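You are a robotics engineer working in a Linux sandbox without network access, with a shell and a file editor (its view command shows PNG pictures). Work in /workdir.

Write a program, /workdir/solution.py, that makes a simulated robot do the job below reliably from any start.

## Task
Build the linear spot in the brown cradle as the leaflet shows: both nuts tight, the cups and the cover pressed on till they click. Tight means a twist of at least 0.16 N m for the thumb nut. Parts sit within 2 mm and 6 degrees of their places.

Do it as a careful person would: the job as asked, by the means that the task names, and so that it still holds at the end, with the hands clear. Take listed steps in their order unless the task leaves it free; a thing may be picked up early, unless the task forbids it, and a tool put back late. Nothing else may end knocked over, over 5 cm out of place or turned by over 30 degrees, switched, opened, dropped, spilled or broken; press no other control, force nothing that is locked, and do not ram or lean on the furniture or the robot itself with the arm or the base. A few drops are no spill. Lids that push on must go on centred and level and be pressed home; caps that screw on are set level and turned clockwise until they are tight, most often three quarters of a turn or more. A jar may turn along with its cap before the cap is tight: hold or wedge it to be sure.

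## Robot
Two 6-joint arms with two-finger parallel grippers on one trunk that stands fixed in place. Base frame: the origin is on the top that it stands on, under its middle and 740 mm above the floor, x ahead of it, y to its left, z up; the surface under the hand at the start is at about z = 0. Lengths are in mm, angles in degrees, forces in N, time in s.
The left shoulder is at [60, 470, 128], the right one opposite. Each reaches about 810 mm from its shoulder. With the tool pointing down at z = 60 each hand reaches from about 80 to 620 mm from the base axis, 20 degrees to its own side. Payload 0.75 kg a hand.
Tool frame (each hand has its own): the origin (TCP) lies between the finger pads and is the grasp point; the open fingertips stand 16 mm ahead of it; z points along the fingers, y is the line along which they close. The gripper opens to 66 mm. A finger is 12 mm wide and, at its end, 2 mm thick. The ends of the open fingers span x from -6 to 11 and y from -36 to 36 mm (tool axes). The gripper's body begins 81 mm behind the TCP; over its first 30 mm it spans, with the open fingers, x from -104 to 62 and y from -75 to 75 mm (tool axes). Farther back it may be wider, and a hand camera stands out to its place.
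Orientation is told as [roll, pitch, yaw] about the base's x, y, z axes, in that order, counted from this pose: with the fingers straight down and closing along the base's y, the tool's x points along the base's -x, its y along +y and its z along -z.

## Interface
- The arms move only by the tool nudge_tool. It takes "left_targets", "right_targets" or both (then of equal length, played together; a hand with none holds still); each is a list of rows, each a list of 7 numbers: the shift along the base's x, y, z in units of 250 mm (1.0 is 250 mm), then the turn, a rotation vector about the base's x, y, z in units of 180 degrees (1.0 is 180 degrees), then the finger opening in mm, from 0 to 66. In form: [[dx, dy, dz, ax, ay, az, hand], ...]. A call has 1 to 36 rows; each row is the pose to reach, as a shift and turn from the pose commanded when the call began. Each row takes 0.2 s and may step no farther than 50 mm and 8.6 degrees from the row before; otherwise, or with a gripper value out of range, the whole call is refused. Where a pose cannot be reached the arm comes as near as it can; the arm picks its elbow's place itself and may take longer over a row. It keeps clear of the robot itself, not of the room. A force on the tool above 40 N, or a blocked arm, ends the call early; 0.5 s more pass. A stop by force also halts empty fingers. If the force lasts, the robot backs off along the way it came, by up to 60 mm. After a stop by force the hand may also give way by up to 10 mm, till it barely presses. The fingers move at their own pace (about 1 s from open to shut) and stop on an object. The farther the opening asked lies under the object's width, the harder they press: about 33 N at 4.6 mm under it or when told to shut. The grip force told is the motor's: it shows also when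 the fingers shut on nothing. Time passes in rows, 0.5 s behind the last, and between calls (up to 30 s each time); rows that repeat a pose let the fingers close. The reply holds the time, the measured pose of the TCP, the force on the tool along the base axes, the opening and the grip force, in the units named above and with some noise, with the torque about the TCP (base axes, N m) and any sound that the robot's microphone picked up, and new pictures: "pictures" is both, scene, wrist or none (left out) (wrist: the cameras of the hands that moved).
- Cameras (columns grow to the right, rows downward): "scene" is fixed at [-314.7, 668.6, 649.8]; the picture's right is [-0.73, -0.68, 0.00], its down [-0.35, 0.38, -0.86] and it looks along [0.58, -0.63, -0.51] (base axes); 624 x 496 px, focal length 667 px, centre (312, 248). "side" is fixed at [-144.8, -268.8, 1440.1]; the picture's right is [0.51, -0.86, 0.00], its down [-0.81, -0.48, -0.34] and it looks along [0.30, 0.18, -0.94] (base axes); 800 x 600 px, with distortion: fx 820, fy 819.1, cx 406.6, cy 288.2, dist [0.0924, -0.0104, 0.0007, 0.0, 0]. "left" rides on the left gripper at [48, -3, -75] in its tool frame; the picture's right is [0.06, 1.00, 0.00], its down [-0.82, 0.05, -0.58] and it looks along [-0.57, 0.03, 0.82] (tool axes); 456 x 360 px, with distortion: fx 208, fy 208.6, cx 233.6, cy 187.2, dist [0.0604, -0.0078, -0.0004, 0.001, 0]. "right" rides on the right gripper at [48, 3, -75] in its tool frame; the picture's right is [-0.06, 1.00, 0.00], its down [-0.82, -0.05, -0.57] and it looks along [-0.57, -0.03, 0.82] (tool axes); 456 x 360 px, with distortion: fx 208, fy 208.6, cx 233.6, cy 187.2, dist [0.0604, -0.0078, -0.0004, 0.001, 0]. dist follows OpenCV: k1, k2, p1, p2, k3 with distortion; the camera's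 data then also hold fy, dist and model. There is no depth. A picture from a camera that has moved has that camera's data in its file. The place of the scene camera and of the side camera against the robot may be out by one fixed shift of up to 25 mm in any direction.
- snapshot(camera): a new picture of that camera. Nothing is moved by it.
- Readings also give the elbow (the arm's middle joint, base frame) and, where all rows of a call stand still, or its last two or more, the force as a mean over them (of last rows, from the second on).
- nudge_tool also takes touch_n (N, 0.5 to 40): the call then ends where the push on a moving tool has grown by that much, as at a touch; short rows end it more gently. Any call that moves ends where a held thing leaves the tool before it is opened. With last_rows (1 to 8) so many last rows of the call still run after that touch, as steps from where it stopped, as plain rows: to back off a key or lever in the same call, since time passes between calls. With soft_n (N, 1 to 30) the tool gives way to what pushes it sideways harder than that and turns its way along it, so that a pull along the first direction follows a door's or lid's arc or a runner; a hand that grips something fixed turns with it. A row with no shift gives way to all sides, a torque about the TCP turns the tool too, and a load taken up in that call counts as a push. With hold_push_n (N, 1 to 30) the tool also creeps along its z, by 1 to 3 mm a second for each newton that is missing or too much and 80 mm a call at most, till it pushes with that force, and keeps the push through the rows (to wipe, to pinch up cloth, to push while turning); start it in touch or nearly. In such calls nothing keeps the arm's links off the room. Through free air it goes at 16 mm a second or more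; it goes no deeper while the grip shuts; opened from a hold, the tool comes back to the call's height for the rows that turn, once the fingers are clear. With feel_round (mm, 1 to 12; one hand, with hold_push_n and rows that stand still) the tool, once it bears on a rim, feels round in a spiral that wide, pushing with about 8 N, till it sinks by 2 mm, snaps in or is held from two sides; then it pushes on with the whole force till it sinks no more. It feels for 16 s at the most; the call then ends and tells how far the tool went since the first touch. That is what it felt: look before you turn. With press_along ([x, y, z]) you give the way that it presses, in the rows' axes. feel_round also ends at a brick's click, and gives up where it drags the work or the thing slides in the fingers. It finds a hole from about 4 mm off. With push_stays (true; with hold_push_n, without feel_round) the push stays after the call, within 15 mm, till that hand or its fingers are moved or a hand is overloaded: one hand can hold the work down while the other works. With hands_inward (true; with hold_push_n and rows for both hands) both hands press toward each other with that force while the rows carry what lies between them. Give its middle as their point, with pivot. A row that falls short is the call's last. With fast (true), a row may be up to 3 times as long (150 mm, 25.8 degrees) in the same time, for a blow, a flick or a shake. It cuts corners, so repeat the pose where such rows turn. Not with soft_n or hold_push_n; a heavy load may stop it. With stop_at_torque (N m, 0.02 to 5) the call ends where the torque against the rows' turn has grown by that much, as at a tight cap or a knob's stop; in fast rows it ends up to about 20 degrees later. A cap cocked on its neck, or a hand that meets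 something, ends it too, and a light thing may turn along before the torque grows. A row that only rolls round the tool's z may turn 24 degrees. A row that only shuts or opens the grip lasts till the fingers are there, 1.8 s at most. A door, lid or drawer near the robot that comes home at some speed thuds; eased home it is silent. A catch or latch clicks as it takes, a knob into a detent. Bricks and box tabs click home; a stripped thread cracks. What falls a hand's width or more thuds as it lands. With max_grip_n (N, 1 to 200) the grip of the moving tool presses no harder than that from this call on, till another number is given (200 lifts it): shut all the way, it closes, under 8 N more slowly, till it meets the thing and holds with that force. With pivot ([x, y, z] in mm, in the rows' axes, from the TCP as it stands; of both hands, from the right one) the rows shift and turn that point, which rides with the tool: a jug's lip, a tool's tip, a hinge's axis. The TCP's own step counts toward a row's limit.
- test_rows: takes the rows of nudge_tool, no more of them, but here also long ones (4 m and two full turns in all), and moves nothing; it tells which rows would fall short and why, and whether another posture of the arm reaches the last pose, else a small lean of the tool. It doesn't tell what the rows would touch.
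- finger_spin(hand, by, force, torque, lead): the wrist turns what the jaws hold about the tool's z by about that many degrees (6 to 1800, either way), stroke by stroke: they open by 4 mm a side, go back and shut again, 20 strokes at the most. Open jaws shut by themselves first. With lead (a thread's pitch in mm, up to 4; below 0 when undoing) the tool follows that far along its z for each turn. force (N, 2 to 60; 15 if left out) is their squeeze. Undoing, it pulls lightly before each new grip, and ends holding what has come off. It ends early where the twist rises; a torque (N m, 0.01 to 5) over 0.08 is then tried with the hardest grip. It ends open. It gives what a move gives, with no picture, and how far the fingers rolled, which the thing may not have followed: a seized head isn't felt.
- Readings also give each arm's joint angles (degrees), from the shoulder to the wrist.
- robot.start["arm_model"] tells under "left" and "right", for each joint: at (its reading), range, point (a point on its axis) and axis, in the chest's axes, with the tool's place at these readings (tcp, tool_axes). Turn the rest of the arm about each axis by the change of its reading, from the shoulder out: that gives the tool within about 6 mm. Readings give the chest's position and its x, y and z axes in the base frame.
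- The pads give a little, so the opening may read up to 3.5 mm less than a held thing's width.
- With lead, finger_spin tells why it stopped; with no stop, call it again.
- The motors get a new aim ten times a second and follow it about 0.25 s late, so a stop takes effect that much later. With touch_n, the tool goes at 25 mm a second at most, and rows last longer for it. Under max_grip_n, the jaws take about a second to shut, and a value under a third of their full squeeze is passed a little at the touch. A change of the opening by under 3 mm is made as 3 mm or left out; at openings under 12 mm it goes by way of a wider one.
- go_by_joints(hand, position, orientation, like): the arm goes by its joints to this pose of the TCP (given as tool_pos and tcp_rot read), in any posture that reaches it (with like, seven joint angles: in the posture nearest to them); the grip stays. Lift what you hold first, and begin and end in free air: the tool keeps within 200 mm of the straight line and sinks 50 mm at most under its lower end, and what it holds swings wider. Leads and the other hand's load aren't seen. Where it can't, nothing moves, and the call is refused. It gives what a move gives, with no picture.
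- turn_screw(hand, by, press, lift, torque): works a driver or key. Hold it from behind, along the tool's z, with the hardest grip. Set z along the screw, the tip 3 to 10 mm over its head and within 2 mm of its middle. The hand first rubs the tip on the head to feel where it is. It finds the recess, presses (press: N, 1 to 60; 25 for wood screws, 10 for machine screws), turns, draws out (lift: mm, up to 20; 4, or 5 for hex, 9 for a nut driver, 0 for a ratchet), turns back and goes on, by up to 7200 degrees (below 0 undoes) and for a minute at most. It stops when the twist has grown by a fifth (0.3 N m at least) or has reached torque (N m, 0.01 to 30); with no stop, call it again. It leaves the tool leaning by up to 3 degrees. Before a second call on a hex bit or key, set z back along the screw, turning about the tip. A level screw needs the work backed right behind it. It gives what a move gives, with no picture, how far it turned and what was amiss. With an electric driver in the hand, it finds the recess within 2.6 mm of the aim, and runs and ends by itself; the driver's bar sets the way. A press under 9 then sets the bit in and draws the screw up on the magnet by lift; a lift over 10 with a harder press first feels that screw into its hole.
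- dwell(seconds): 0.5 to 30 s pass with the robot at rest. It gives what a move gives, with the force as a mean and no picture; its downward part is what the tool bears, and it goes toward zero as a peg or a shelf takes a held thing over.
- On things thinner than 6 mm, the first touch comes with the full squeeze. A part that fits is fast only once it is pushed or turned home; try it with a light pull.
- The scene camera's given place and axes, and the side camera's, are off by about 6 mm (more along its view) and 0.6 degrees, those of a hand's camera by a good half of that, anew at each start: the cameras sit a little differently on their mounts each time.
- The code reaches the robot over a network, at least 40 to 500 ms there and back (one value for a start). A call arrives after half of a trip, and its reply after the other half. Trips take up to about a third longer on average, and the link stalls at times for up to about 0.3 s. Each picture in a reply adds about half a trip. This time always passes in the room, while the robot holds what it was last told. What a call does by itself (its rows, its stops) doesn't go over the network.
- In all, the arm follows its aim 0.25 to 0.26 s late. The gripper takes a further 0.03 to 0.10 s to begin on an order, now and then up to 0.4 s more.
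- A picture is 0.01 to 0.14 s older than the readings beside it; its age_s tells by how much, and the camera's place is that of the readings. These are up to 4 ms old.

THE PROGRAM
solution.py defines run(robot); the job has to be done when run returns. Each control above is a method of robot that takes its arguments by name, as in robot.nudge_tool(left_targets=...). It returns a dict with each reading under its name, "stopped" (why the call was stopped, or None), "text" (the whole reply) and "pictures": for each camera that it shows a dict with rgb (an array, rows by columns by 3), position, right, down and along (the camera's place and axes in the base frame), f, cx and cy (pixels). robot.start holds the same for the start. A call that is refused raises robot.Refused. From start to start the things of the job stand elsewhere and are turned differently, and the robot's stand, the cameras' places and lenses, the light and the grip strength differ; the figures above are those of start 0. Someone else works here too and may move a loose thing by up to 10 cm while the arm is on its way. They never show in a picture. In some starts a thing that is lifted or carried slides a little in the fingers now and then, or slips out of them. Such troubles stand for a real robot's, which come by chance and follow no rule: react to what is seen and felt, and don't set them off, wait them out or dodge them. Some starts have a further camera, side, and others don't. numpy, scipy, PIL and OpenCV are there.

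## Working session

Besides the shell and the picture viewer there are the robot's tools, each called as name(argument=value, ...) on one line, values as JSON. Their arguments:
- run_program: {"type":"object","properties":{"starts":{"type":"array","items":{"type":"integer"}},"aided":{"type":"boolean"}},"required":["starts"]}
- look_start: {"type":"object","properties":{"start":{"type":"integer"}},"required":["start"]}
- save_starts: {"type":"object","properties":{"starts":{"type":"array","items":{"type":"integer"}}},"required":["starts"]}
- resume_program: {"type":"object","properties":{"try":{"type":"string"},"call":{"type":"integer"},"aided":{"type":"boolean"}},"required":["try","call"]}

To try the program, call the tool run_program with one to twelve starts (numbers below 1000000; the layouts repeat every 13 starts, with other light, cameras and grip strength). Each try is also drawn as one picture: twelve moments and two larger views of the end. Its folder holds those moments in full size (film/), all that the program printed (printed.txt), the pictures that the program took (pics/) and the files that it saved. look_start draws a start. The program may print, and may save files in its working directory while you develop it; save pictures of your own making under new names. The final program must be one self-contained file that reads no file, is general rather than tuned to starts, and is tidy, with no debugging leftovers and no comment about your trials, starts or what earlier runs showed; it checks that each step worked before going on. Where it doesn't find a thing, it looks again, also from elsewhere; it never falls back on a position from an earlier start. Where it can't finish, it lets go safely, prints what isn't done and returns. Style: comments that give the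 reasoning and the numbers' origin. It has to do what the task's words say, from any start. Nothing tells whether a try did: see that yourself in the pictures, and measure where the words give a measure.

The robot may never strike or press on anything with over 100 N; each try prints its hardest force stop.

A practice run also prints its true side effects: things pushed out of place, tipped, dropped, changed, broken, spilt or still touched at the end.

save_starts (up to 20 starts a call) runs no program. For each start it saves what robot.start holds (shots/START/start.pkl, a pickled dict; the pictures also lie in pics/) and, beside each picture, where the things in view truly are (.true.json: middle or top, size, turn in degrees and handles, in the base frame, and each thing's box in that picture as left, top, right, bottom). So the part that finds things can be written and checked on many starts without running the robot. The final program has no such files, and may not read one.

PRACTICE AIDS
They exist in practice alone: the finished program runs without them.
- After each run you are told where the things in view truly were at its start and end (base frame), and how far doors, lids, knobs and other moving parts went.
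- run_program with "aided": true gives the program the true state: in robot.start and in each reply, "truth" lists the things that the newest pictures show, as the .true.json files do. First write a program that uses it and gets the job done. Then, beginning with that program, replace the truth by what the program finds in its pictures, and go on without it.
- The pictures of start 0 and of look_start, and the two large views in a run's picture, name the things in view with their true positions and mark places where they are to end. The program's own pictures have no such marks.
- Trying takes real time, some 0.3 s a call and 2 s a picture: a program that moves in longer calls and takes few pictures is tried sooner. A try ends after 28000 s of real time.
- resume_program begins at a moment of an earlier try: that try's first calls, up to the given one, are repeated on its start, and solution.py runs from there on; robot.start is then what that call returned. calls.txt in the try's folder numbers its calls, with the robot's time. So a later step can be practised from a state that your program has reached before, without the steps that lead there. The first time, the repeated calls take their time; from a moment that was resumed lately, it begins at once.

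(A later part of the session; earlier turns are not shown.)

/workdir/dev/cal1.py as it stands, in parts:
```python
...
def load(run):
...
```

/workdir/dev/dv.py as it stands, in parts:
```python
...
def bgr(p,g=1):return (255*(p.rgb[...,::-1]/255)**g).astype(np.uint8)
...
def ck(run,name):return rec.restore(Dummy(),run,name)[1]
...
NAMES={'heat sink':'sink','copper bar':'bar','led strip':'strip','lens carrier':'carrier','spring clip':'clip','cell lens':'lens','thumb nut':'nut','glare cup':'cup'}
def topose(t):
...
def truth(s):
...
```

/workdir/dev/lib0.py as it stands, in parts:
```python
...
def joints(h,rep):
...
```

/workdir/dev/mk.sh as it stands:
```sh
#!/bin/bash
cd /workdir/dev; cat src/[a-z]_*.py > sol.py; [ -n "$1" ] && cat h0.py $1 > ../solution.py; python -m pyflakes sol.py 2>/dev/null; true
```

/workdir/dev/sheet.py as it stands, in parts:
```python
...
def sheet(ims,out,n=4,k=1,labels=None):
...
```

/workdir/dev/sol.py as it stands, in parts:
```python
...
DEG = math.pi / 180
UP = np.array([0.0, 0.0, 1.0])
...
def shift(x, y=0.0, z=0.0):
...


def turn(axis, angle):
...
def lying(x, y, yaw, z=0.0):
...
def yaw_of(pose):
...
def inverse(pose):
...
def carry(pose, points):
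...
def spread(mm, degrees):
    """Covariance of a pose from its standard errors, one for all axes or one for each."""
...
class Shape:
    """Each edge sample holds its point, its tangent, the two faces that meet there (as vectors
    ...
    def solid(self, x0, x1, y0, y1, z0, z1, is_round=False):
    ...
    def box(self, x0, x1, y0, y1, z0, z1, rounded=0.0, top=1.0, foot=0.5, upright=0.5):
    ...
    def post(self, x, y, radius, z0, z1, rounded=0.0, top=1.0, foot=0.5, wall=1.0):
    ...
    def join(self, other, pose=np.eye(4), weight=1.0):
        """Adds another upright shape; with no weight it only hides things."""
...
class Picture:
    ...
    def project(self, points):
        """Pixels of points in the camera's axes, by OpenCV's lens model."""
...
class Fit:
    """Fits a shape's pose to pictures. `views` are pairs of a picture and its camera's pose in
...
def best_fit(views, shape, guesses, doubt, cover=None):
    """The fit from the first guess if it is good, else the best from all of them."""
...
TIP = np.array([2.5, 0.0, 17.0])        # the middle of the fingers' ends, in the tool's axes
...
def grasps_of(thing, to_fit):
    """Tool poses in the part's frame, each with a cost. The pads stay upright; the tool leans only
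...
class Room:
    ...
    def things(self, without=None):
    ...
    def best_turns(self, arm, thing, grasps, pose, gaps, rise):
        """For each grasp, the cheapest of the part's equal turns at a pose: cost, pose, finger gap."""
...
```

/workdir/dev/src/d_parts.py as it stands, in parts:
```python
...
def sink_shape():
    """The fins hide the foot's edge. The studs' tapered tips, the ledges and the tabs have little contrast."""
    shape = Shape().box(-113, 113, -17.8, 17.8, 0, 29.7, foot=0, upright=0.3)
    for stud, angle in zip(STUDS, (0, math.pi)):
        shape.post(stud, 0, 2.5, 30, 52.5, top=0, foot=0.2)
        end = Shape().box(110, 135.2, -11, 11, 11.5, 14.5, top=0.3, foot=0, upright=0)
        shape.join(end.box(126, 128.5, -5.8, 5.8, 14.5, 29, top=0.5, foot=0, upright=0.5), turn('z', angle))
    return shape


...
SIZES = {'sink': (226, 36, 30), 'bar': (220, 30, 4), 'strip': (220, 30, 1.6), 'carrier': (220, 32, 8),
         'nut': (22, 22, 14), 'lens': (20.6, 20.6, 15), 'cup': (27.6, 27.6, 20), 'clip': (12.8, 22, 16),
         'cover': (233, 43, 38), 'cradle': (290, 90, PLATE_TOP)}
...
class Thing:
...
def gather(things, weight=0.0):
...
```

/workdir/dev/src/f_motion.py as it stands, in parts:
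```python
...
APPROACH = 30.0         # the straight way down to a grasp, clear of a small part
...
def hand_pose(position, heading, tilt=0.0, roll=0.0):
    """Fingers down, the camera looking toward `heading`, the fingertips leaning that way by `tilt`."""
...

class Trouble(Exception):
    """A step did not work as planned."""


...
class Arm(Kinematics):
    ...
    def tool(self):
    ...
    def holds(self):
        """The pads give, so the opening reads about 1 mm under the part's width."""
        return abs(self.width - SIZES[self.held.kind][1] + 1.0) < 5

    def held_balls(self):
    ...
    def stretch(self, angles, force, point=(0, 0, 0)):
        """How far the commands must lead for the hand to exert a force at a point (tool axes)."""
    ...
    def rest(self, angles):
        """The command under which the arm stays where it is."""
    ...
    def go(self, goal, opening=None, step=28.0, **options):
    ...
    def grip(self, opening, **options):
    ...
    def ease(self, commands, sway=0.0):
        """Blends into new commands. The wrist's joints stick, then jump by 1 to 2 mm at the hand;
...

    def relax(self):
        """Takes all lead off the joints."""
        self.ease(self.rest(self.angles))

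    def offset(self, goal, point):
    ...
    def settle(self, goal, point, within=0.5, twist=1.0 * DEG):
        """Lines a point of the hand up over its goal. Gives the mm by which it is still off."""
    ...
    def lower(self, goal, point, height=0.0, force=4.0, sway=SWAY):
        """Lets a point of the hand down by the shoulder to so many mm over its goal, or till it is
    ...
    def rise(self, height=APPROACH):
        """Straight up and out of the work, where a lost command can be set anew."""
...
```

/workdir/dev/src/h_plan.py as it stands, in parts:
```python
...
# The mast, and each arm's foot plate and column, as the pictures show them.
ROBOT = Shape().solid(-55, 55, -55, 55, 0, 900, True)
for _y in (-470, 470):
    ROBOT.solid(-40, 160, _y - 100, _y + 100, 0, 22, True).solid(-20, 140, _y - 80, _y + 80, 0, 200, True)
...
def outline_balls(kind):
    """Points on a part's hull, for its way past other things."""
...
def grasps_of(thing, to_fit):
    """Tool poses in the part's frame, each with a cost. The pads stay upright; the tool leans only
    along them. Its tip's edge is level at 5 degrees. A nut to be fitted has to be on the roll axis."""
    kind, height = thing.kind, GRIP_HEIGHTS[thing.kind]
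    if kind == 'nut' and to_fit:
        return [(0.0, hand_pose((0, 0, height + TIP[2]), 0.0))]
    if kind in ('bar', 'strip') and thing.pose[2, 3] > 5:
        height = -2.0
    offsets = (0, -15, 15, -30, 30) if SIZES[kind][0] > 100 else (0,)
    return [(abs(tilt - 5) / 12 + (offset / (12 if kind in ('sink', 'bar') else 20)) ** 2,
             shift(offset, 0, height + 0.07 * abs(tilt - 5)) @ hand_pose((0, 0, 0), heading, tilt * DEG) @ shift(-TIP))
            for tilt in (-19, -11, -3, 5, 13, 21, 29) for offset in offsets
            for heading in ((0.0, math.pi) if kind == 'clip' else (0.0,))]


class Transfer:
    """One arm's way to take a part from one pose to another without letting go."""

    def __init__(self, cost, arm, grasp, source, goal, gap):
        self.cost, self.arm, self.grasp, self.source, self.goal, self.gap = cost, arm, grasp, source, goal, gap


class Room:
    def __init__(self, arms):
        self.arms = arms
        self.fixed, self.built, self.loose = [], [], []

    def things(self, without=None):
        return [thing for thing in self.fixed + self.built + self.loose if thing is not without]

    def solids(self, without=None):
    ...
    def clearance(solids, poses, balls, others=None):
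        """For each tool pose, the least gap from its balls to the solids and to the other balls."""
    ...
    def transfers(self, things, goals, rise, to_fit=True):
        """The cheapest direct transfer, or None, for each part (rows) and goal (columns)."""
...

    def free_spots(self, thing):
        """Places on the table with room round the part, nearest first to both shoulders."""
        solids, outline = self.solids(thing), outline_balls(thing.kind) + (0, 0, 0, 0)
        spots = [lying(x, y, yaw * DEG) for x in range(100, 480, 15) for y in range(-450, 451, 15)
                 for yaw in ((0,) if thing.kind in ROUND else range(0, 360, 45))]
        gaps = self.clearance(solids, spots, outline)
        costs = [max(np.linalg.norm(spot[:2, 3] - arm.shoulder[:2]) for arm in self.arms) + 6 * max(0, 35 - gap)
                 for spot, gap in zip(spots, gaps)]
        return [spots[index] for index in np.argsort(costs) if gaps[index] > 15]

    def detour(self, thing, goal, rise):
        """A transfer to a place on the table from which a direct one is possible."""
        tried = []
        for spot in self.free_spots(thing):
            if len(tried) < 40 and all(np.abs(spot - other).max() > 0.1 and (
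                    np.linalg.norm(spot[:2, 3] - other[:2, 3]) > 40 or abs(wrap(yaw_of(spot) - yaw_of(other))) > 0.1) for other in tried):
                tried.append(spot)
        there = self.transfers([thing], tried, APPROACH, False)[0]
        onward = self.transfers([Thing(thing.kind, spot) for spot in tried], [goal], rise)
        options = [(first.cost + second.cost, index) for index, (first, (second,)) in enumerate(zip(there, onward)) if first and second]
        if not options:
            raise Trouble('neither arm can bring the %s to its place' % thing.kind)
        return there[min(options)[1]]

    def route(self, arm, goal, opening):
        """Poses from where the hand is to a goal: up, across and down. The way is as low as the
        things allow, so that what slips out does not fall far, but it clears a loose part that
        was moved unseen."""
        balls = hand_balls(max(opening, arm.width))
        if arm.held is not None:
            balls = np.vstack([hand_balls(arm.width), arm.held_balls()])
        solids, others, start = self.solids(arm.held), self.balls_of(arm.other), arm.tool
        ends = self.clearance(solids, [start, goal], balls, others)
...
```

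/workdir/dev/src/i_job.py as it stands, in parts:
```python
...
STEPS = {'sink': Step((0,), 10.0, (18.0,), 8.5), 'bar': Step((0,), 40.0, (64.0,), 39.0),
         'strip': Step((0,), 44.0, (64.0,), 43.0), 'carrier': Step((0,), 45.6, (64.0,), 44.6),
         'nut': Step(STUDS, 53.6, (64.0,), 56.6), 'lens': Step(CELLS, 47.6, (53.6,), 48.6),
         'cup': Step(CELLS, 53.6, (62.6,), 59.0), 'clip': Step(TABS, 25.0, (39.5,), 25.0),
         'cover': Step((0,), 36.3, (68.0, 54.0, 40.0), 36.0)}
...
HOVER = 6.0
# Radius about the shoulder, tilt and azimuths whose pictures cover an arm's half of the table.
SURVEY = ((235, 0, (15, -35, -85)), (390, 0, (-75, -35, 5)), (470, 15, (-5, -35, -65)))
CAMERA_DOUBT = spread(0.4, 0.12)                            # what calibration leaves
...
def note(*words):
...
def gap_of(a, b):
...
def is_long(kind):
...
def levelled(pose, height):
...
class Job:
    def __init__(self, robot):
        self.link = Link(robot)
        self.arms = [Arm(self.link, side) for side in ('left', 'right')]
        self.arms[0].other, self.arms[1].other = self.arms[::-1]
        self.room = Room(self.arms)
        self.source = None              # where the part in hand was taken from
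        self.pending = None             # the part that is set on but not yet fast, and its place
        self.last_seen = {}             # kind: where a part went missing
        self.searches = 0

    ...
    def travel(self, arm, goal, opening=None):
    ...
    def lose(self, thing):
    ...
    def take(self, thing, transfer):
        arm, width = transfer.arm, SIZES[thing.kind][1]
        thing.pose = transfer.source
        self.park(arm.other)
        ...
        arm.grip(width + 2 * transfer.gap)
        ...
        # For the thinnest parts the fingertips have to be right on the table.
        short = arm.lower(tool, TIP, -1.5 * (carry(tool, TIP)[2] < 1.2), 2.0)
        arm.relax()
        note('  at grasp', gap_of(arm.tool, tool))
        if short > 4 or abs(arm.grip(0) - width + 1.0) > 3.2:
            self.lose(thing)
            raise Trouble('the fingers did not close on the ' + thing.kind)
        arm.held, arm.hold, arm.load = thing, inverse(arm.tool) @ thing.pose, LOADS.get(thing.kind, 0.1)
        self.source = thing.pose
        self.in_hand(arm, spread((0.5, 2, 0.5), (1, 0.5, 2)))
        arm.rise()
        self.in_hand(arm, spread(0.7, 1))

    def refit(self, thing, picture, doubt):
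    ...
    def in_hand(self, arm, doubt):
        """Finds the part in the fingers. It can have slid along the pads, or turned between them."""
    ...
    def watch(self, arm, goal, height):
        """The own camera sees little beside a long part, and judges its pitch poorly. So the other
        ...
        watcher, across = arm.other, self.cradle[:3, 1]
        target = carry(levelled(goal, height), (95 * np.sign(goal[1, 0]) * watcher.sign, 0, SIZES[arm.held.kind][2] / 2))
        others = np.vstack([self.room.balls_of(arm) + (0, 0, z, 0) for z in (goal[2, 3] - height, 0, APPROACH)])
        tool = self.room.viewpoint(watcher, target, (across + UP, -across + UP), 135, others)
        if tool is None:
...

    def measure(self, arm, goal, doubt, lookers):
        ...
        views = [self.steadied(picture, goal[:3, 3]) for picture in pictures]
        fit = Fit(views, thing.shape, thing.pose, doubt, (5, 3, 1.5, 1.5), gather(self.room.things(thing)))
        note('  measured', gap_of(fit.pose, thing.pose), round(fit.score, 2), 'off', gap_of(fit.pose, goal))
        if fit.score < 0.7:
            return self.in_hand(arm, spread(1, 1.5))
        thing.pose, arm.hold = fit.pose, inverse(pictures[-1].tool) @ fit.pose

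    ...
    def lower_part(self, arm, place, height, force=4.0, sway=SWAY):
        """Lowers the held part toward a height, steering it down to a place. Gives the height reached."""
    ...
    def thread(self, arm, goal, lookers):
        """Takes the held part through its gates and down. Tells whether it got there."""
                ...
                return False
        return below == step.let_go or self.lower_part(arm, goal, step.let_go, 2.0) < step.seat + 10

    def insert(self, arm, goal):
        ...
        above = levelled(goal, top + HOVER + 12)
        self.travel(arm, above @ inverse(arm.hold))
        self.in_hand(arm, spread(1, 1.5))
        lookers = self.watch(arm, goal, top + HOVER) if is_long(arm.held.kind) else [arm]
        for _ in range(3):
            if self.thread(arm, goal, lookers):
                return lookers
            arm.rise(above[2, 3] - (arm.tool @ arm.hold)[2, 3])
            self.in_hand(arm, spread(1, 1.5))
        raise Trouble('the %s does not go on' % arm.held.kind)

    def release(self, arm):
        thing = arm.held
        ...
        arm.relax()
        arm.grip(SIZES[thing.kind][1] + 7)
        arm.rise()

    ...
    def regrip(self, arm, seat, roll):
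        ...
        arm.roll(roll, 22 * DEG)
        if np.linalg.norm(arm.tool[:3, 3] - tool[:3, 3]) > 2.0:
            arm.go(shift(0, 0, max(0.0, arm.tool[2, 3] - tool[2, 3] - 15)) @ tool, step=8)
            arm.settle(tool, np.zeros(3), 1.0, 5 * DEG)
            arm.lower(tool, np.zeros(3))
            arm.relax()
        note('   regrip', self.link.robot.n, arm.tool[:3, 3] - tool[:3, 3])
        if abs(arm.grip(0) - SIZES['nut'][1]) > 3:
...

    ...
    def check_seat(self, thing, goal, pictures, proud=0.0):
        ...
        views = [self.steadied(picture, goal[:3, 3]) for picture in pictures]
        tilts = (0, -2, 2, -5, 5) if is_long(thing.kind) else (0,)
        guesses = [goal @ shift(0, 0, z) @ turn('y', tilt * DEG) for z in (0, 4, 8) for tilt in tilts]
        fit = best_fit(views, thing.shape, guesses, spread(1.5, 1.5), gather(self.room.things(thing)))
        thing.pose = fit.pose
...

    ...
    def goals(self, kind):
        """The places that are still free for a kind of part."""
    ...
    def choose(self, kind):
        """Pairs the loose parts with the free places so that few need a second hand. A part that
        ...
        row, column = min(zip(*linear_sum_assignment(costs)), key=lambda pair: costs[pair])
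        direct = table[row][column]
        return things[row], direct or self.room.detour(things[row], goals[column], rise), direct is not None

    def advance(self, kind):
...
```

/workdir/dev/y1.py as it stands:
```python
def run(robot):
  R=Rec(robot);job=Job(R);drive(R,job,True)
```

View /workdir/dev/v/a.png

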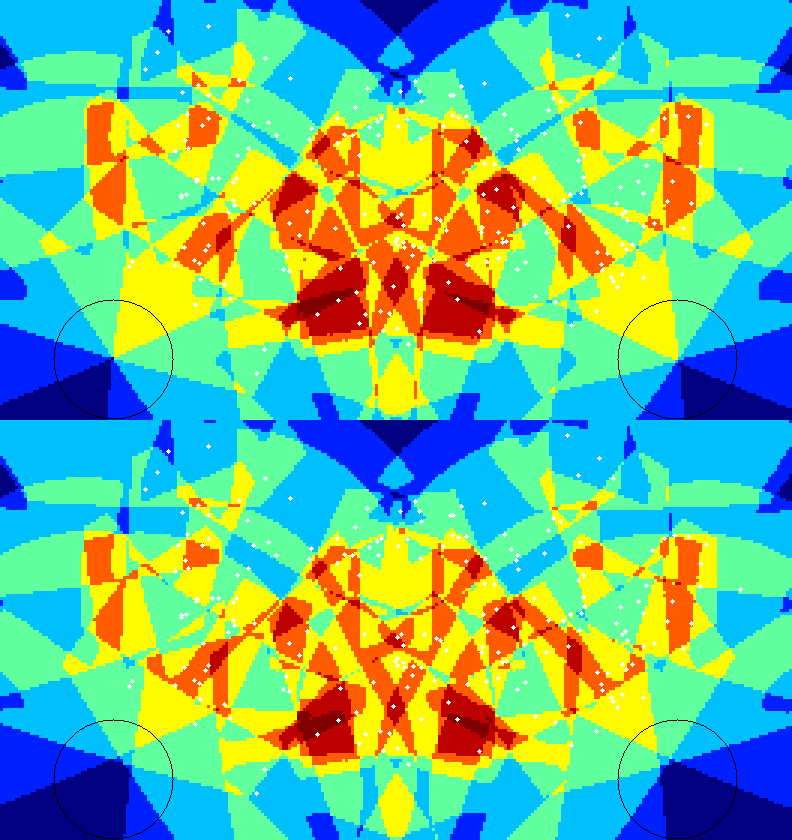

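```bash
cd /workdir/dev; cp -r src old/src_ctx7a; python - <<'E'
import re
def sub(f,a,b):
    s=open('src/'+f).read();assert s.count(a)==1,(f,a,s.count(a));open('src/'+f,'w').write(s.replace(a,b))
sub('d_parts.py',"box(-113, 113, -17.8, 17.8, 0, 29.7, foot=0","box(-113.3, 113.3, -17.55, 17.55, 0, 29.6, foot=0")
sub('d_parts.py',"shape.post(stud, 0, 2.5, 30","shape.post(stud, 0, 2.6, 30")
sub('d_parts.py',"11.5, 14.5, top","11.5, 14.9, top")
sub('d_parts.py',"5.8, 14.5, 29, top","5.8, 14.9, 28.5, top")
sub('i_job.py',"SURVEY = ((235, 0, (15, -35, -85)), (390, 0, (-75, -35, 5)), (470, 15, (-5, -35, -65)))",
"SURVEY = ((175, -22, (20, -20, -60, -100)), (260, 0, (-85, -35, 15)), (390, 0, (5, -35, -75)), (470, 15, (-65, -35, -5)))")
sub('i_job.py','''        fit = Fit(views, thing.shape, thing.pose, doubt, (5, 3, 1.5, 1.5), gather(self.room.things(thing)))
        note('  measured', gap_of(fit.pose, thing.pose), round(fit.score, 2), 'off', gap_of(fit.pose, goal))
        if fit.score < 0.7:
''','''        guesses = [thing.pose @ shift(x) for x in ((0, -4, 4, -8, 8) if is_long(thing.kind) else (0,))]
        fit = best_fit(views, thing.shape, guesses, doubt, gather(self.room.things(thing)))
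        note('  measured', gap_of(fit.pose, thing.pose), round(fit.score, 2), 'off', gap_of(fit.pose, goal))
        if fit.score < 0.55:
''')
sub('i_job.py','''        tilts = (0, -2, 2, -5, 5) if is_long(thing.kind) else (0,)
        guesses = [goal @ shift(0, 0, z) @ turn('y', tilt * DEG) for z in (0, 4, 8) for tilt in tilts]
''','''        tilts, slides = ((0, -2, 2, -5, 5), (0, -4, 4)) if is_long(thing.kind) else ((0,), (0,))
        guesses = [goal @ shift(x, 0, z) @ turn('y', tilt * DEG) for z in (0, 4, 8) for tilt in tilts for x in slides]
''')
sub('i_job.py','''        target = carry(levelled(goal, height), (95 * np.sign(goal[1, 0]) * watcher.sign, 0, SIZES[arm.held.kind][2] / 2))
''','''        end = 95 * is_long(arm.held.kind) * np.sign(goal[1, 0]) * watcher.sign
        target = carry(levelled(goal, height), (end, 0, SIZES[arm.held.kind][2] / 2))
''')
sub('i_job.py','''        self.travel(arm, above @ inverse(arm.hold))
        self.in_hand(arm, spread(1, 1.5))
        lookers = self.watch(arm, goal, top + HOVER) if is_long(arm.held.kind) else [arm]
        for _ in range(3):
            if self.thread(arm, goal, lookers):
                return lookers
            arm.rise(above[2, 3] - (arm.tool @ arm.hold)[2, 3])
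            self.in_hand(arm, spread(1, 1.5))
''','''        self.travel(arm, above @ inverse(arm.hold))
        lookers = [arm]
        for attempt in range(3):
            self.in_hand(arm, spread(1, 1.5))
            slid = np.linalg.norm(arm.hold[:3, 3] - self.first_hold[:3, 3]) > 1.3
            if len(lookers) == 1 and (is_long(arm.held.kind) or slid or attempt):
                lookers = self.watch(arm, goal, top + HOVER)
            if self.thread(arm, goal, lookers):
                return lookers
            arm.rise(above[2, 3] - (arm.tool @ arm.hold)[2, 3])
''')
sub('i_job.py','''        short = arm.lower(tool, TIP, -1.5 * (carry(tool, TIP)[2] < 1.2), 2.0)
        arm.relax()
        note('  at grasp', gap_of(arm.tool, tool))
        if short > 4 or abs(arm.grip(0) - width + 1.0) > 3.2:
            self.lose(thing)
            raise Trouble('the fingers did not close on the ' + thing.kind)
''','''        on_table = carry(tool, TIP)[2] < 1.2
        short = arm.lower(tool, TIP, -1.5 * on_table, 2.0)
        arm.relax(4.0 * on_table)
        note('  at grasp', gap_of(arm.tool, tool))
        if short > 4 or abs(arm.grip(0) - width + 1.0) > 3.2:
            self.lose(thing)
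            raise Trouble('the fingers did not close on the ' + thing.kind)
        if on_table:
            arm.relax()
''')
sub('i_job.py','''        self.in_hand(arm, spread((0.5, 2, 0.5), (1, 0.5, 2)))
        arm.rise()
''','''        self.in_hand(arm, spread((0.5, 2, 0.5), (1, 0.5, 2)))
        self.first_hold = arm.hold
        arm.rise()
''')
sub('i_job.py','''        self.source = None              # where the part in hand was taken from
''','''        self.source = None              # where the part in hand was taken from
        self.first_hold = None          # and how it lay in the fingers then
''')
sub('f_motion.py','''    def relax(self):
        """Takes all lead off the joints."""
        self.ease(self.rest(self.angles))
''','''    def relax(self, push=0.0):
        """Takes all lead off the joints, but for a downward push of so many N."""
        self.ease(self.rest(self.angles) + self.stretch(self.angles, -push * UP))
''')
sub('i_job.py',"self.lower_part(arm, goal, step.let_go, 2.0) < step.seat + 10","self.lower_part(arm, goal, step.let_go, 2.0 if arm.held.kind == 'clip' else 4.0) < step.seat + 10")
sub('i_job.py','''        if np.linalg.norm(arm.tool[:3, 3] - tool[:3, 3]) > 2.0:
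            arm.go(shift(0, 0, max(0.0, arm.tool[2, 3] - tool[2, 3] - 15)) @ tool, step=8)
            arm.settle(tool, np.zeros(3), 1.0, 5 * DEG)
            arm.lower(tool, np.zeros(3))
            arm.relax()
''','''        if abs(arm.tool[2, 3] - tool[2, 3]) > 3.0:
            arm.go(shift(0, 0, max(4.0, arm.tool[2, 3] - tool[2, 3] - 15)) @ tool, step=8)
            arm.settle(tool, np.zeros(3), 1.0, 5 * DEG)
            arm.lower(tool, np.zeros(3))
            arm.relax()
        elif np.linalg.norm(arm.tool[:2, 3] - tool[:2, 3]) > 2.0:
            arm.settle(tool, np.zeros(3), 1.0, 5 * DEG)
            arm.relax()
''')
E
cat > t10.py <<'E'
# offline: plan all layouts from the truth
from dv import *
import time
cals=pickle.load(open('cal12.pkl','rb'))
for s in range(12):
    job=ck('039_start20','82');t0=time.process_time()
    for a in job.arms:a.errors[:]=0
    C=cals[s][1];C=getattr(C,'pose',C)
    job.room.fixed[0].pose=job.room.fixed[2].pose=C
    job.room.fixed[1].pose=shift(200)@job.room.fixed[1].pose
    job.room.loose=[Thing(*topose(t)) for t in truth(s) if t['name'] in NAMES or 'cover' in t['name']]
    out=[]
    for kind in STEPS:
        while job.goals(kind) and any(t.kind==kind for t in job.room.loose):
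            try:thing,tr,direct=job.choose(kind)
            except Trouble as e:out.append(str(e));break
            out.append('%s%s%s%.0f'%(kind,'' if direct else '~',tr.arm.side[0].upper(),tr.cost))
            thing.pose=tr.goal
            if direct:job.room.loose.remove(thing);job.room.built.append(thing)
    print(s,len(job.room.built),round(time.process_time()-t0),' '.join(out))
E
python t10.py
```

```text
0 16 9 sinkL1 barL7 stripL5 carrierL2 nutL3 nut~L0 nutR3 lensR4 lensR4 lensL4 lensL7 cupR0 cupR0 cupR0 cupR1 clipR0 clipR15
1 16 11 sinkL0 barL6 stripL4 carrierL2 nutL3 nut~L0 nutR3 lensL4 lensR5 lensR8 cupL0 cupR1 cupR2 cupR2 cupR3 clipR1 clip~R0 clipL0
2 16 9 sinkL4 barL9 stripL5 carrierR1 nutR3 nut~R2 nutL5 lensR4 lensR4 lensR4 lensR6 cupR0 cupR0 cupR0 cupR1 clipR3 clipR11
3 16 5 sinkL0 barL6 stripL4 carrierL1 nutL3 nutR4 lensL4 lensR6 lensR7 lensR7 cupR1 cupR1 cupR2 cupR4 clipR3 clipL4
4 16 5 sinkL3 barL8 stripL7 carrierL4 nutR4 nutL5 lensR4 lensR4 cupR0 cupR0 cupR0 cupR1 cupL1 clipR6 clipR12 coverR0
5 16 8 sinkL3 barL9 stripL7 carrierL4 nutR3 nut~R0 nutL5 lensR4 lensR4 lensR4 lensL6 lensR7 cupR0 cupR1 cupR1 clipR0 clipR12
6 16 5 sinkL3 barL9 stripL7 carrierL3 nutR3 nutL5 lensR4 lensR4 lensR4 cupR0 cupR0 cupR0 cupR1 cupR1 clipR2 clipL10
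7 16 7 sinkL0 barL6 stripL2 carrierL1 nutR4 nutL5 lensL4 lensL4 lensL5 lensR5 lensR6 cupL0 cupR1 cupL2 clipR0 clip~R0 clipL0
8 16 6 sinkL0 barL6 stripL4 carrierL1 nutL3 nutR4 lensL4 lensL5 lensR6 lensR12 cupL0 cupR1 cupR1 cupR2 clipR0 clip~R0 clipL0
9 15 6 sinkL3 barL6 stripL5 carrierL1 nutL3 nutR4 lensR6 lensR7 lensR7 lensL9 cupL0 cupR1 cupR1 cupR2 clipR0 neither arm can bring the clip to its place
10 16 4 sinkL0 barL6 stripL2 carrierL2 nutL3 nutR4 lensR5 lensL6 lensR7 lensR9 cupL0 cupR1 cupR1 cupL2 clipL0 clipR2
11 16 9 sinkL2 barL7 stripL5 carrierL2 nutL3 nut~L0 nutR3 lensR4 lensR4 lensR6 cupL0 cupR0 cupR0 cupR0 cupR1 clipR3 clipR17
```

```bash
cd /workdir/dev; cat > t11.py <<'E'
from dv import *
cals=pickle.load(open('cal12.pkl','rb'))
for s in range(12):
    C=cals[s][1];C=getattr(C,'pose',C);print(s,C[:2,3],round(yaw_of(C)/DEG,1),[(t['centre'][:2],t['yaw']) for t in truth(s) if 'clip' in t['name']])
s=9
job=ck('039_start20','82')
for a in job.arms:a.errors[:]=0
C=cals[s][1];C=getattr(C,'pose',C)
job.room.fixed[0].pose=job.room.fixed[2].pose=C
job.room.fixed[1].pose=shift(200)@job.room.fixed[1].pose
job.room.loose=[Thing(*topose(t)) for t in truth(s) if 'clip' in t['name']]
for kind in list(STEPS)[:7]:
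    job.room.built+=[Thing(kind,g) for g in job.goals(kind)]
for g in job.goals('clip'):
  print(g[:3,3])
  for arm in job.arms:
    gr=grasps_of(job.room.loose[0],True)
    print(arm.side,[round(c,1) for c,_,_ in job.room.best_turns(arm,job.room.loose[0],gr,g,(3.,),32.5)])
for t in job.room.loose:
  print(t.pose[:3,3],yaw_of(t.pose)/DEG)
  for arm in job.arms:
    print(arm.side,[round(c,1) for c,_,_ in job.room.best_turns(arm,t,gr,t.pose,(9,6,3.5),30)])
E
python t11.py
```

```text
0 [329.48 -12.63] 89.8 [([563.0, -363.0], 99.0), ([292.0, -386.0], -79.0)]
1 [374.67  37.04] 89.9 [([425.0, -201.0], -13.0), ([320.0, -368.0], 84.0)]
2 [378.57 -62.16] 89.8 [([378.0, -574.0], -58.0), ([634.0, -286.0], -109.0)]
3 [386.05  40.85] 90.0 [([429.0, -149.0], 57.0), ([189.0, -88.0], -75.0)]
4 [377.39 -60.  ] 90.1 [([253.0, -377.0], -1.0), ([464.0, -104.0], 70.0)]
5 [377.27 -59.63] 90.1 [([308.0, -382.0], 87.0), ([455.0, -307.0], 124.0)]
6 [379.36 -57.52] 90.1 [([335.0, -291.0], -10.0), ([458.0, 30.0], -165.0)]
7 [378.56  38.67] 90.1 [([211.0, -202.0], 43.0), ([286.0, -214.0], -64.0)]
8 [381.86  45.06] 90.6 [([491.0, -274.0], 6.0), ([283.0, -412.0], -142.0)]
9 [380.33  42.89] 90.2 [([258.0, -184.0], -64.0), ([86.0, -21.0], 75.0)]
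10 [378.28  38.43] 89.9 [([252.0, -395.0], -10.0), ([249.0, -29.0], 105.0)]
11 [327.55  -8.34] 90.4 [([229.0, -171.0], 73.0), ([202.0, -378.0], 130.0)]
[380.75 -84.31  25.  ]
left [inf, inf, inf, inf, inf, inf, inf, inf, inf, inf, inf, inf, 8.8, inf]
right [0.8, 7.7, 1.1, 2.6, 1.3, 0.3, 2.1, 0.2, 5.1, 0.3, 8.3, 0.3, inf, 0.3]
[379.9  170.09  25.  ]
left [0.5, 5.5, 0.7, 2.2, 1.0, 0.3, 1.9, 0.2, 4.5, 0.3, 5.9, 0.3, 9.1, 0.3]
right [inf, inf, inf, inf, inf, inf, inf, inf, inf, inf, inf, inf, inf, inf]
[ 258. -184.    0.] -64.0
left [inf, inf, inf, inf, inf, inf, inf, inf, inf, inf, inf, inf, inf, inf]
right [0.1, 0.0, 0.2, 0.0, 0.5, 0.0, 0.7, 0.0, 1.0, 0.0, 1.2, 0.1, 1.4, 0.3]
[ 86. -21.   0.] 75.0
left [inf, inf, inf, inf, inf, inf, inf, inf, inf, inf, inf, inf, inf, inf]
right [inf, inf, inf, inf, inf, inf, inf, inf, inf, inf, inf, inf, inf, inf]
```

```bash
cd /workdir/dev; ls ../shots/9/pics; python - <<'E'
from dv import *
ims=[cv2.imread(f) for f in sorted(glob.glob('/workdir/shots/9/pics/*.png')) if 'scene' in f or 'side' in f]
sheet(ims,'v/a.png',2,1)
ds=[]
for s in range(13):
    for t in truth(s):
        c=np.array(t['centre'][:2]);ds.append((round(np.linalg.norm(c)),s,t['name'],*c,t['yaw']))
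for d in sorted(ds)[:14]:print(d)
E
```

```text
000_left.json
000_left.png
000_left.true.json
000_right.json
000_right.png
000_right.true.json
000_scene.json
000_scene.png
000_scene.true.json
000_side.json
000_side.png
000_side.true.json
(89, 9, 'spring clip', 86.0, -21.0, 75.0)
(111, 2, 'thumb nut', 109.0, 21.0, -9.0)
(113, 0, 'cell lens', 113.0, -3.0, -161.0)
(135, 6, 'thumb nut', 121.0, 60.0, -126.0)
(137, 10, 'thumb nut', 137.0, 10.0, -54.0)
(143, 7, 'glare cup', 141.0, 25.0, 139.0)
(144, 3, 'thumb nut', 135.0, 50.0, -103.0)
(166, 8, 'cell lens', 160.0, -43.0, -147.0)
(177, 6, 'glare cup', 108.0, -140.0, -11.0)
(182, 9, 'thumb nut', 182.0, 4.0, 32.0)
(185, 4, 'thumb nut', 173.0, 66.0, 63.0)
(186, 12, 'cell lens', 159.0, 96.0, 125.0)
(187, 9, 'thumb nut', 135.0, 130.0, 124.0)
(191, 11, 'glare cup', 161.0, -102.0, 178.0)
```

View /workdir/dev/v/a.png

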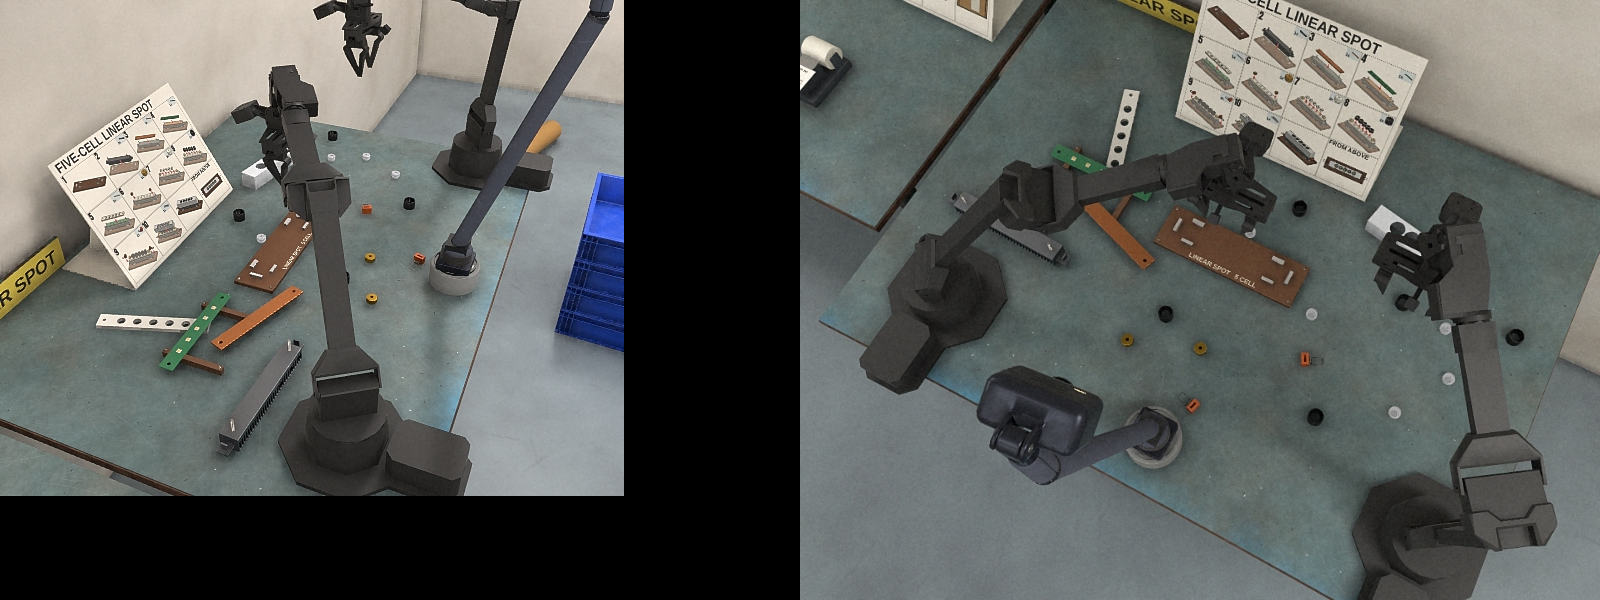

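```bash
cd /workdir/dev; python - <<'E'
from dv import *
st=pickle.load(open('/workdir/shots/9/start.pkl','rb'))
ims=[]
for name in('scene','side'):
    p=Picture(st['pictures'][name]);k=3
    im=cv2.resize(bgr(p,.7),None,fx=k,fy=k,interpolation=cv2.INTER_CUBIC)
    def circ(c,r,col):
        a=np.linspace(0,2*np.pi,40);P=np.c_[c[0]+r*np.cos(a),c[1]+r*np.sin(a),c[2]+0*a]
        px=(p.project(carry(inverse(p.pose),P))+.5)*k;cv2.polylines(im,[px.astype(np.int32)],True,col,1)
    circ((0,0,0),45,(0,255,255));circ((0,0,40),45,(0,255,0))
    for z in(70,100,150,200,300,400):circ((-max(0,z-100)*.35,0,z),22,(0,0,255))
    c=(p.project(carry(inverse(p.pose),np.array([-30,0,170.])))*k)
    ims.append(cv2.getRectSubPix(im,(700,800),tuple(map(float,c))))
sheet(ims,'v/a.png',2,1)
E
```

```text
(no output)
```

View /workdir/dev/v/a.png

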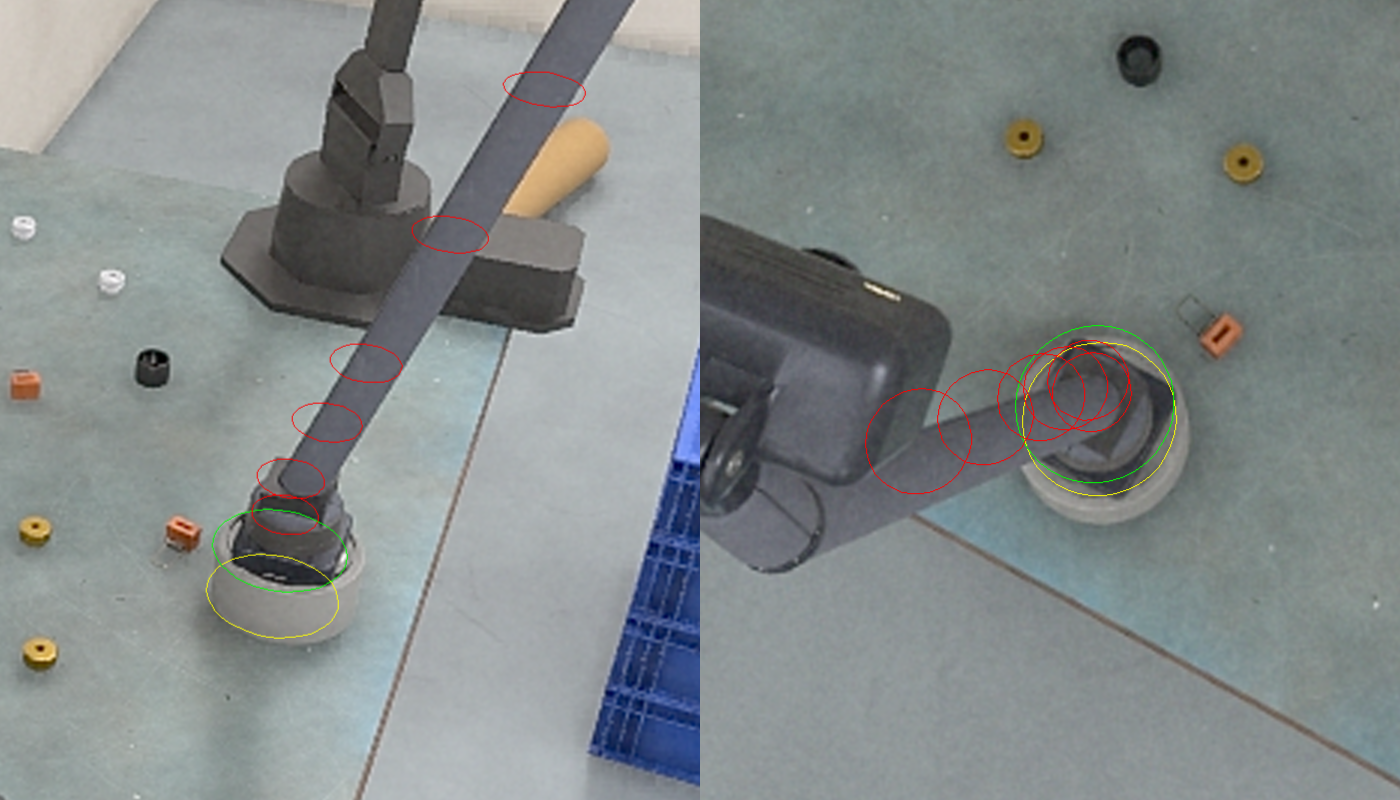

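```bash
cd /workdir/dev; cat > ed.py <<'E'
def sub(f,a,b):
    s=open('/workdir/dev/src/'+f).read();assert s.count(a)==1,(f,a,s.count(a));open('/workdir/dev/src/'+f,'w').write(s.replace(a,b))
E
python - <<'E'
from ed import sub
sub('h_plan.py','''ROBOT = Shape().solid(-55, 55, -55, 55, 0, 900, True)
''','''ROBOT = Shape().solid(-52, 52, -52, 52, 0, 45, True).solid(-36, 36, -36, 36, 0, 100, True).solid(-56, 24, -40, 40, 0, 900, True)
''')
sub('h_plan.py','''    along them. Its tip's edge is level at 5 degrees. A nut to be fitted has to be on the roll axis."""''',
'''    along them. Its tip's edge is level at 5 degrees. A nut to be fitted has to be on the roll axis.
    A clip may be fetched by its broad faces, but at its place there is no room for that."""''')
sub('h_plan.py','''    return [(abs(tilt - 5) / 12 + (offset / (12 if kind in ('sink', 'bar') else 20)) ** 2,
             shift(offset, 0, height + 0.07 * abs(tilt - 5)) @ hand_pose((0, 0, 0), heading, tilt * DEG) @ shift(-TIP))
            for tilt in (-19, -11, -3, 5, 13, 21, 29) for offset in offsets
            for heading in ((0.0, math.pi) if kind == 'clip' else (0.0,))]
''','''    headings = (0,) if kind != 'clip' else (0, 180) if to_fit else (0, 90, 180, 270)
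    return [(abs(tilt - 5) / 12 + (offset / (12 if kind in ('sink', 'bar') else 20)) ** 2 + heading % 180 / 45,
             shift(offset, 0, height + 0.07 * abs(tilt - 5)) @ hand_pose((0, 0, 0), heading * DEG, tilt * DEG) @ shift(-TIP))
            for tilt in (-19, -11, -3, 5, 13, 21, 29) for offset in offsets for heading in headings]
''')
sub('f_motion.py','''        return abs(self.width - SIZES[self.held.kind][1] + 1.0) < 5
''','''        return abs(self.width - span(self.held.kind, self.hold) + 1.0) < 5
''')
sub('f_motion.py','''class Trouble(Exception):''','''def span(kind, hold):
    """A part's size between the pads, given its pose in the tool."""
    return SIZES[kind][0 if abs(hold[1, 0]) > 0.7 else 1]


class Trouble(Exception):''')
sub('i_job.py','''        arm, width = transfer.arm, SIZES[thing.kind][1]
''','''        arm, width = transfer.arm, span(thing.kind, inverse(transfer.grasp))
''')
sub('i_job.py','''        arm.grip(SIZES[thing.kind][1] + 7)
''','''        arm.grip(span(thing.kind, arm.hold) + 7)
''')
s=open('src/h_plan.py').read()
a=s.index('    def free_spots');b=s.index('    def route')
s=s[:a]+'''    def free_spots(self, thing):
        """Poses on the table with room round the part, at the eight places, 40 mm or more apart,
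        that both arms reach best."""
        yaws = (0,) if thing.kind in ROUND else range(0, 360, 45)
        spots = [lying(x, y, yaw * DEG) for x in range(100, 480, 15) for y in range(-450, 451, 15) for yaw in yaws]
        gaps = self.clearance(self.solids(thing), spots, outline_balls(thing.kind))
        costs = [max(np.linalg.norm(spot[:2, 3] - arm.shoulder[:2]) for arm in self.arms) + 6 * max(0, 35 - gap)
                 for spot, gap in zip(spots, gaps)]
        spots, places = [spots[index] for index in np.argsort(costs) if gaps[index] > 15], []
        for spot in spots:
            if len(places) < 8 and all(math.dist(spot[:2, 3], place) > 40 for place in places):
                places.append(tuple(spot[:2, 3]))
        return [spot for spot in spots if tuple(spot[:2, 3]) in places]

    def detour(self, thing, goal, rise):
        """A transfer to a place on the table from which a direct one is possible."""
        spots = self.free_spots(thing)
        there = self.transfers([thing], spots, APPROACH, False)[0]
        onward = [row[0] for row in self.transfers([Thing(thing.kind, spot) for spot in spots], [goal], rise, ignore=thing)]
        pairs = [(first, second) for first, second in zip(there, onward) if first and second]
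        if not pairs:
            raise Trouble('neither arm can bring the %s to its place' % thing.kind)
        return min(pairs, key=lambda pair: pair[0].cost + pair[1].cost)[0]

'''+s[b:]
s=s.replace("[goal], rise, ignore=thing)]","[goal], rise)]")
open('src/h_plan.py','w').write(s)
E
sed -i 's/for s in range(12):/for s in range(13):/; s/C=cals\[s\]\[1\]/C=cals[s if s<12 else 9][1]/' t10.py; python t10.py
```

```text
0 16 6 sinkL1 barL7 stripL5 carrierL2 nutL3 nut~L0 nutR3 lensL4 lensR4 lensR4 lensL7 cupR0 cupR0 cupR0 cupR1 clipR0 clipR15
1 16 9 sinkL0 barL6 stripL4 carrierL2 nutL3 nut~L0 nutR3 lensL4 lensR5 lensR8 cupL0 cupR1 cupR2 cupR2 cupR3 clipR1 clip~R0 clipL0
2 16 5 sinkL4 barL9 stripL5 carrierR1 nutR3 nutL5 lensR4 lensR4 lensR4 lensR6 cupR0 cupR0 cupR0 cupR1 clipR3 clipR11
3 16 5 sinkL0 barL6 stripL4 carrierL1 nutL3 nutR4 lensL4 lensR6 lensR7 lensR7 cupR1 cupR1 cupR2 cupR4 clipR3 clipL4
4 16 5 sinkL3 barL8 stripL7 carrierL4 nutR4 nutL5 lensR4 lensR4 cupR0 cupR0 cupR0 cupR1 cupL1 clipR6 clipR12 coverR0
5 16 5 sinkL3 barL9 stripL7 carrierL4 nutR3 nut~R0 nutL5 lensR4 lensR4 lensR4 lensL6 lensR7 cupR0 cupR1 cupR1 clipR0 clipR12
6 16 5 sinkL3 barL9 stripL7 carrierL3 nutR3 nutL5 lensR4 lensR4 lensR4 cupR0 cupR0 cupR0 cupR1 cupR1 clipR2 clipL10
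7 16 9 sinkL0 barL6 stripL2 carrierL1 nutR4 nutL5 lensL4 lensL4 lensL5 lensR5 lensR6 cupL0 cupR1 cupL2 clipR0 clip~R0 clipL0
8 16 9 sinkL0 barL6 stripL4 carrierL1 nutL3 nutR4 lensL4 lensL5 lensR6 lensR12 cupL0 cupR1 cupR1 cupR2 clipR0 clip~R0 clipL0
9 16 8 sinkL3 barL6 stripL5 carrierL1 nutL3 nutR4 lensR6 lensR7 lensR7 lensL9 cupL0 cupR1 cupR1 cupR2 clipR0 clip~L4 clipL0
10 16 5 sinkL0 barL6 stripL2 carrierL2 nutL3 nutR4 lensR5 lensL6 lensR7 lensR9 cupL0 cupR1 cupR1 cupL2 clipL0 clipR2
11 16 6 sinkL2 barL7 stripL5 carrierL2 nutL3 nut~L0 nutR3 lensR4 lensR4 lensR6 cupL0 cupR0 cupR0 cupR0 cupR1 clipR3 clipR17
12 16 8 sinkL5 barL6 stripL4 carrierL1 nutL3 nutR4 lensL4 lensL4 lensL5 cupR1 cupL1 cupR1 cupR2 cupL3 clipR0 clip~R0 clipL0
```

```bash
cd /workdir/dev; python - <<'E'
from ed import sub
sub('h_plan.py','''        """A transfer to a place on the table from which a direct one is possible."""''','''        """A transfer to a place on the table from which a direct one is possible. Its cost is that of both."""''')
sub('h_plan.py','''        pairs = [(first, second) for first, second in zip(there, onward) if first and second]
        if not pairs:
            raise Trouble('neither arm can bring the %s to its place' % thing.kind)
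        return min(pairs, key=lambda pair: pair[0].cost + pair[1].cost)[0]
''','''        both = [first._replace(cost=first.cost + second.cost) for first, second in zip(there, onward) if first and second]
        return min(both, key=lambda transfer: transfer.cost, default=None)
''')
s=open('src/h_plan.py').read()
a=s.index('class Transfer');b=s.index('class Room')
s=s[:a]+'''# One arm's way to take a part from one pose to another without letting go. `gap` is the room
# between each open finger and the part.
Transfer = collections.namedtuple('Transfer', 'cost arm grasp source goal gap')


'''+s[b:]
open('src/h_plan.py','w').write(s)
sub('i_job.py','''        direct = table[row][column]
        return things[row], direct or self.room.detour(things[row], goals[column], rise), direct is not None
''','''        # At a cost of 10 the arm is stretched out or leans far; two easy transfers are safer.
        detour = self.room.detour(things[row], goals[column], rise) if costs[row, column] > 10 else None
        if detour and detour.cost + 6 < costs[row, column]:
            return things[row], detour, False
        if table[row][column] is None:
            raise Trouble('neither arm can bring the %s to its place' % kind)
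        return things[row], table[row][column], True
''')
E
python t10.py; ./mk.sh y1.py
```

```text
0 16 9 sinkL1 barL7 stripL5 carrierL2 nutL3 nut~L3 nutR3 lensL4 lensR4 lensR4 lensL7 cupR0 cupR0 cupR0 cupR1 clipR0 clip~R0 clipL0
1 16 9 sinkL0 barL6 stripL4 carrierL2 nutL3 nut~L3 nutR3 lensL4 lensR5 lensR8 cupL0 cupR1 cupR2 cupR2 cupR3 clipR1 clip~R0 clipL0
2 16 7 sinkL4 barL9 stripL5 carrierR1 nutR3 nutL5 lensR4 lensR4 lensR4 lensR6 cupR0 cupR0 cupR0 cupR1 clipR3 clip~R0 clipL0
3 16 5 sinkL0 barL6 stripL4 carrierL1 nutL3 nutR4 lensL4 lensR6 lensR7 lensR7 cupR1 cupR1 cupR2 cupR4 clipR3 clipL4
4 16 7 sinkL3 barL8 stripL7 carrierL4 nutR4 nutL5 lensR4 lensR4 cupR0 cupR0 cupR0 cupR1 cupL1 clipR6 clip~R0 clipL0 coverR0
5 16 9 sinkL3 barL9 stripL7 carrierL4 nutR3 nut~R5 nutL5 lensR4 lensR4 lensR4 lensL6 lensR7 cupR0 cupR1 cupR1 clipR0 clip~R0 clipL0
6 16 4 sinkL3 barL9 stripL7 carrierL3 nutR3 nutL5 lensR4 lensR4 lensR4 cupR0 cupR0 cupR0 cupR1 cupR1 clipR2 clipL10
7 16 9 sinkL0 barL6 stripL2 carrierL1 nutR4 nutL5 lensL4 lensL4 lensL5 lensR5 lensR6 cupL0 cupR1 cupL2 clipR0 clip~R0 clipL0
8 16 11 sinkL0 barL6 stripL4 carrierL1 nutL3 nutR4 lensL4 lensL5 lensR6 lensR12 cupL0 cupR1 cupR1 cupR2 clipR0 clip~R0 clipL0
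9 16 7 sinkL3 barL6 stripL5 carrierL1 nutL3 nutR4 lensR6 lensR7 lensR7 lensL9 cupL0 cupR1 cupR1 cupR2 clipR0 clip~L4 clipL0
10 16 4 sinkL0 barL6 stripL2 carrierL2 nutL3 nutR4 lensR5 lensL6 lensR7 lensR9 cupL0 cupR1 cupR1 cupL2 clipL0 clipR2
11 16 10 sinkL2 barL7 stripL5 carrierL2 nutL3 nut~L4 nutR3 lensR4 lensR4 lensR6 cupL0 cupR0 cupR0 cupR0 cupR1 clipR3 clip~R2 clipL0
12 16 7 sinkL5 barL6 stripL4 carrierL1 nutL3 nutR4 lensL4 lensL4 lensL5 cupR1 cupL1 cupR1 cupR2 cupL3 clipR0 clip~R0 clipL0
```

```bash
free -g; nproc; cd /workdir
```

```text
               total        used        free      shared  buff/cache   available
Mem:               3           0           3           0           0           3
Swap:              0           0           0
2
```

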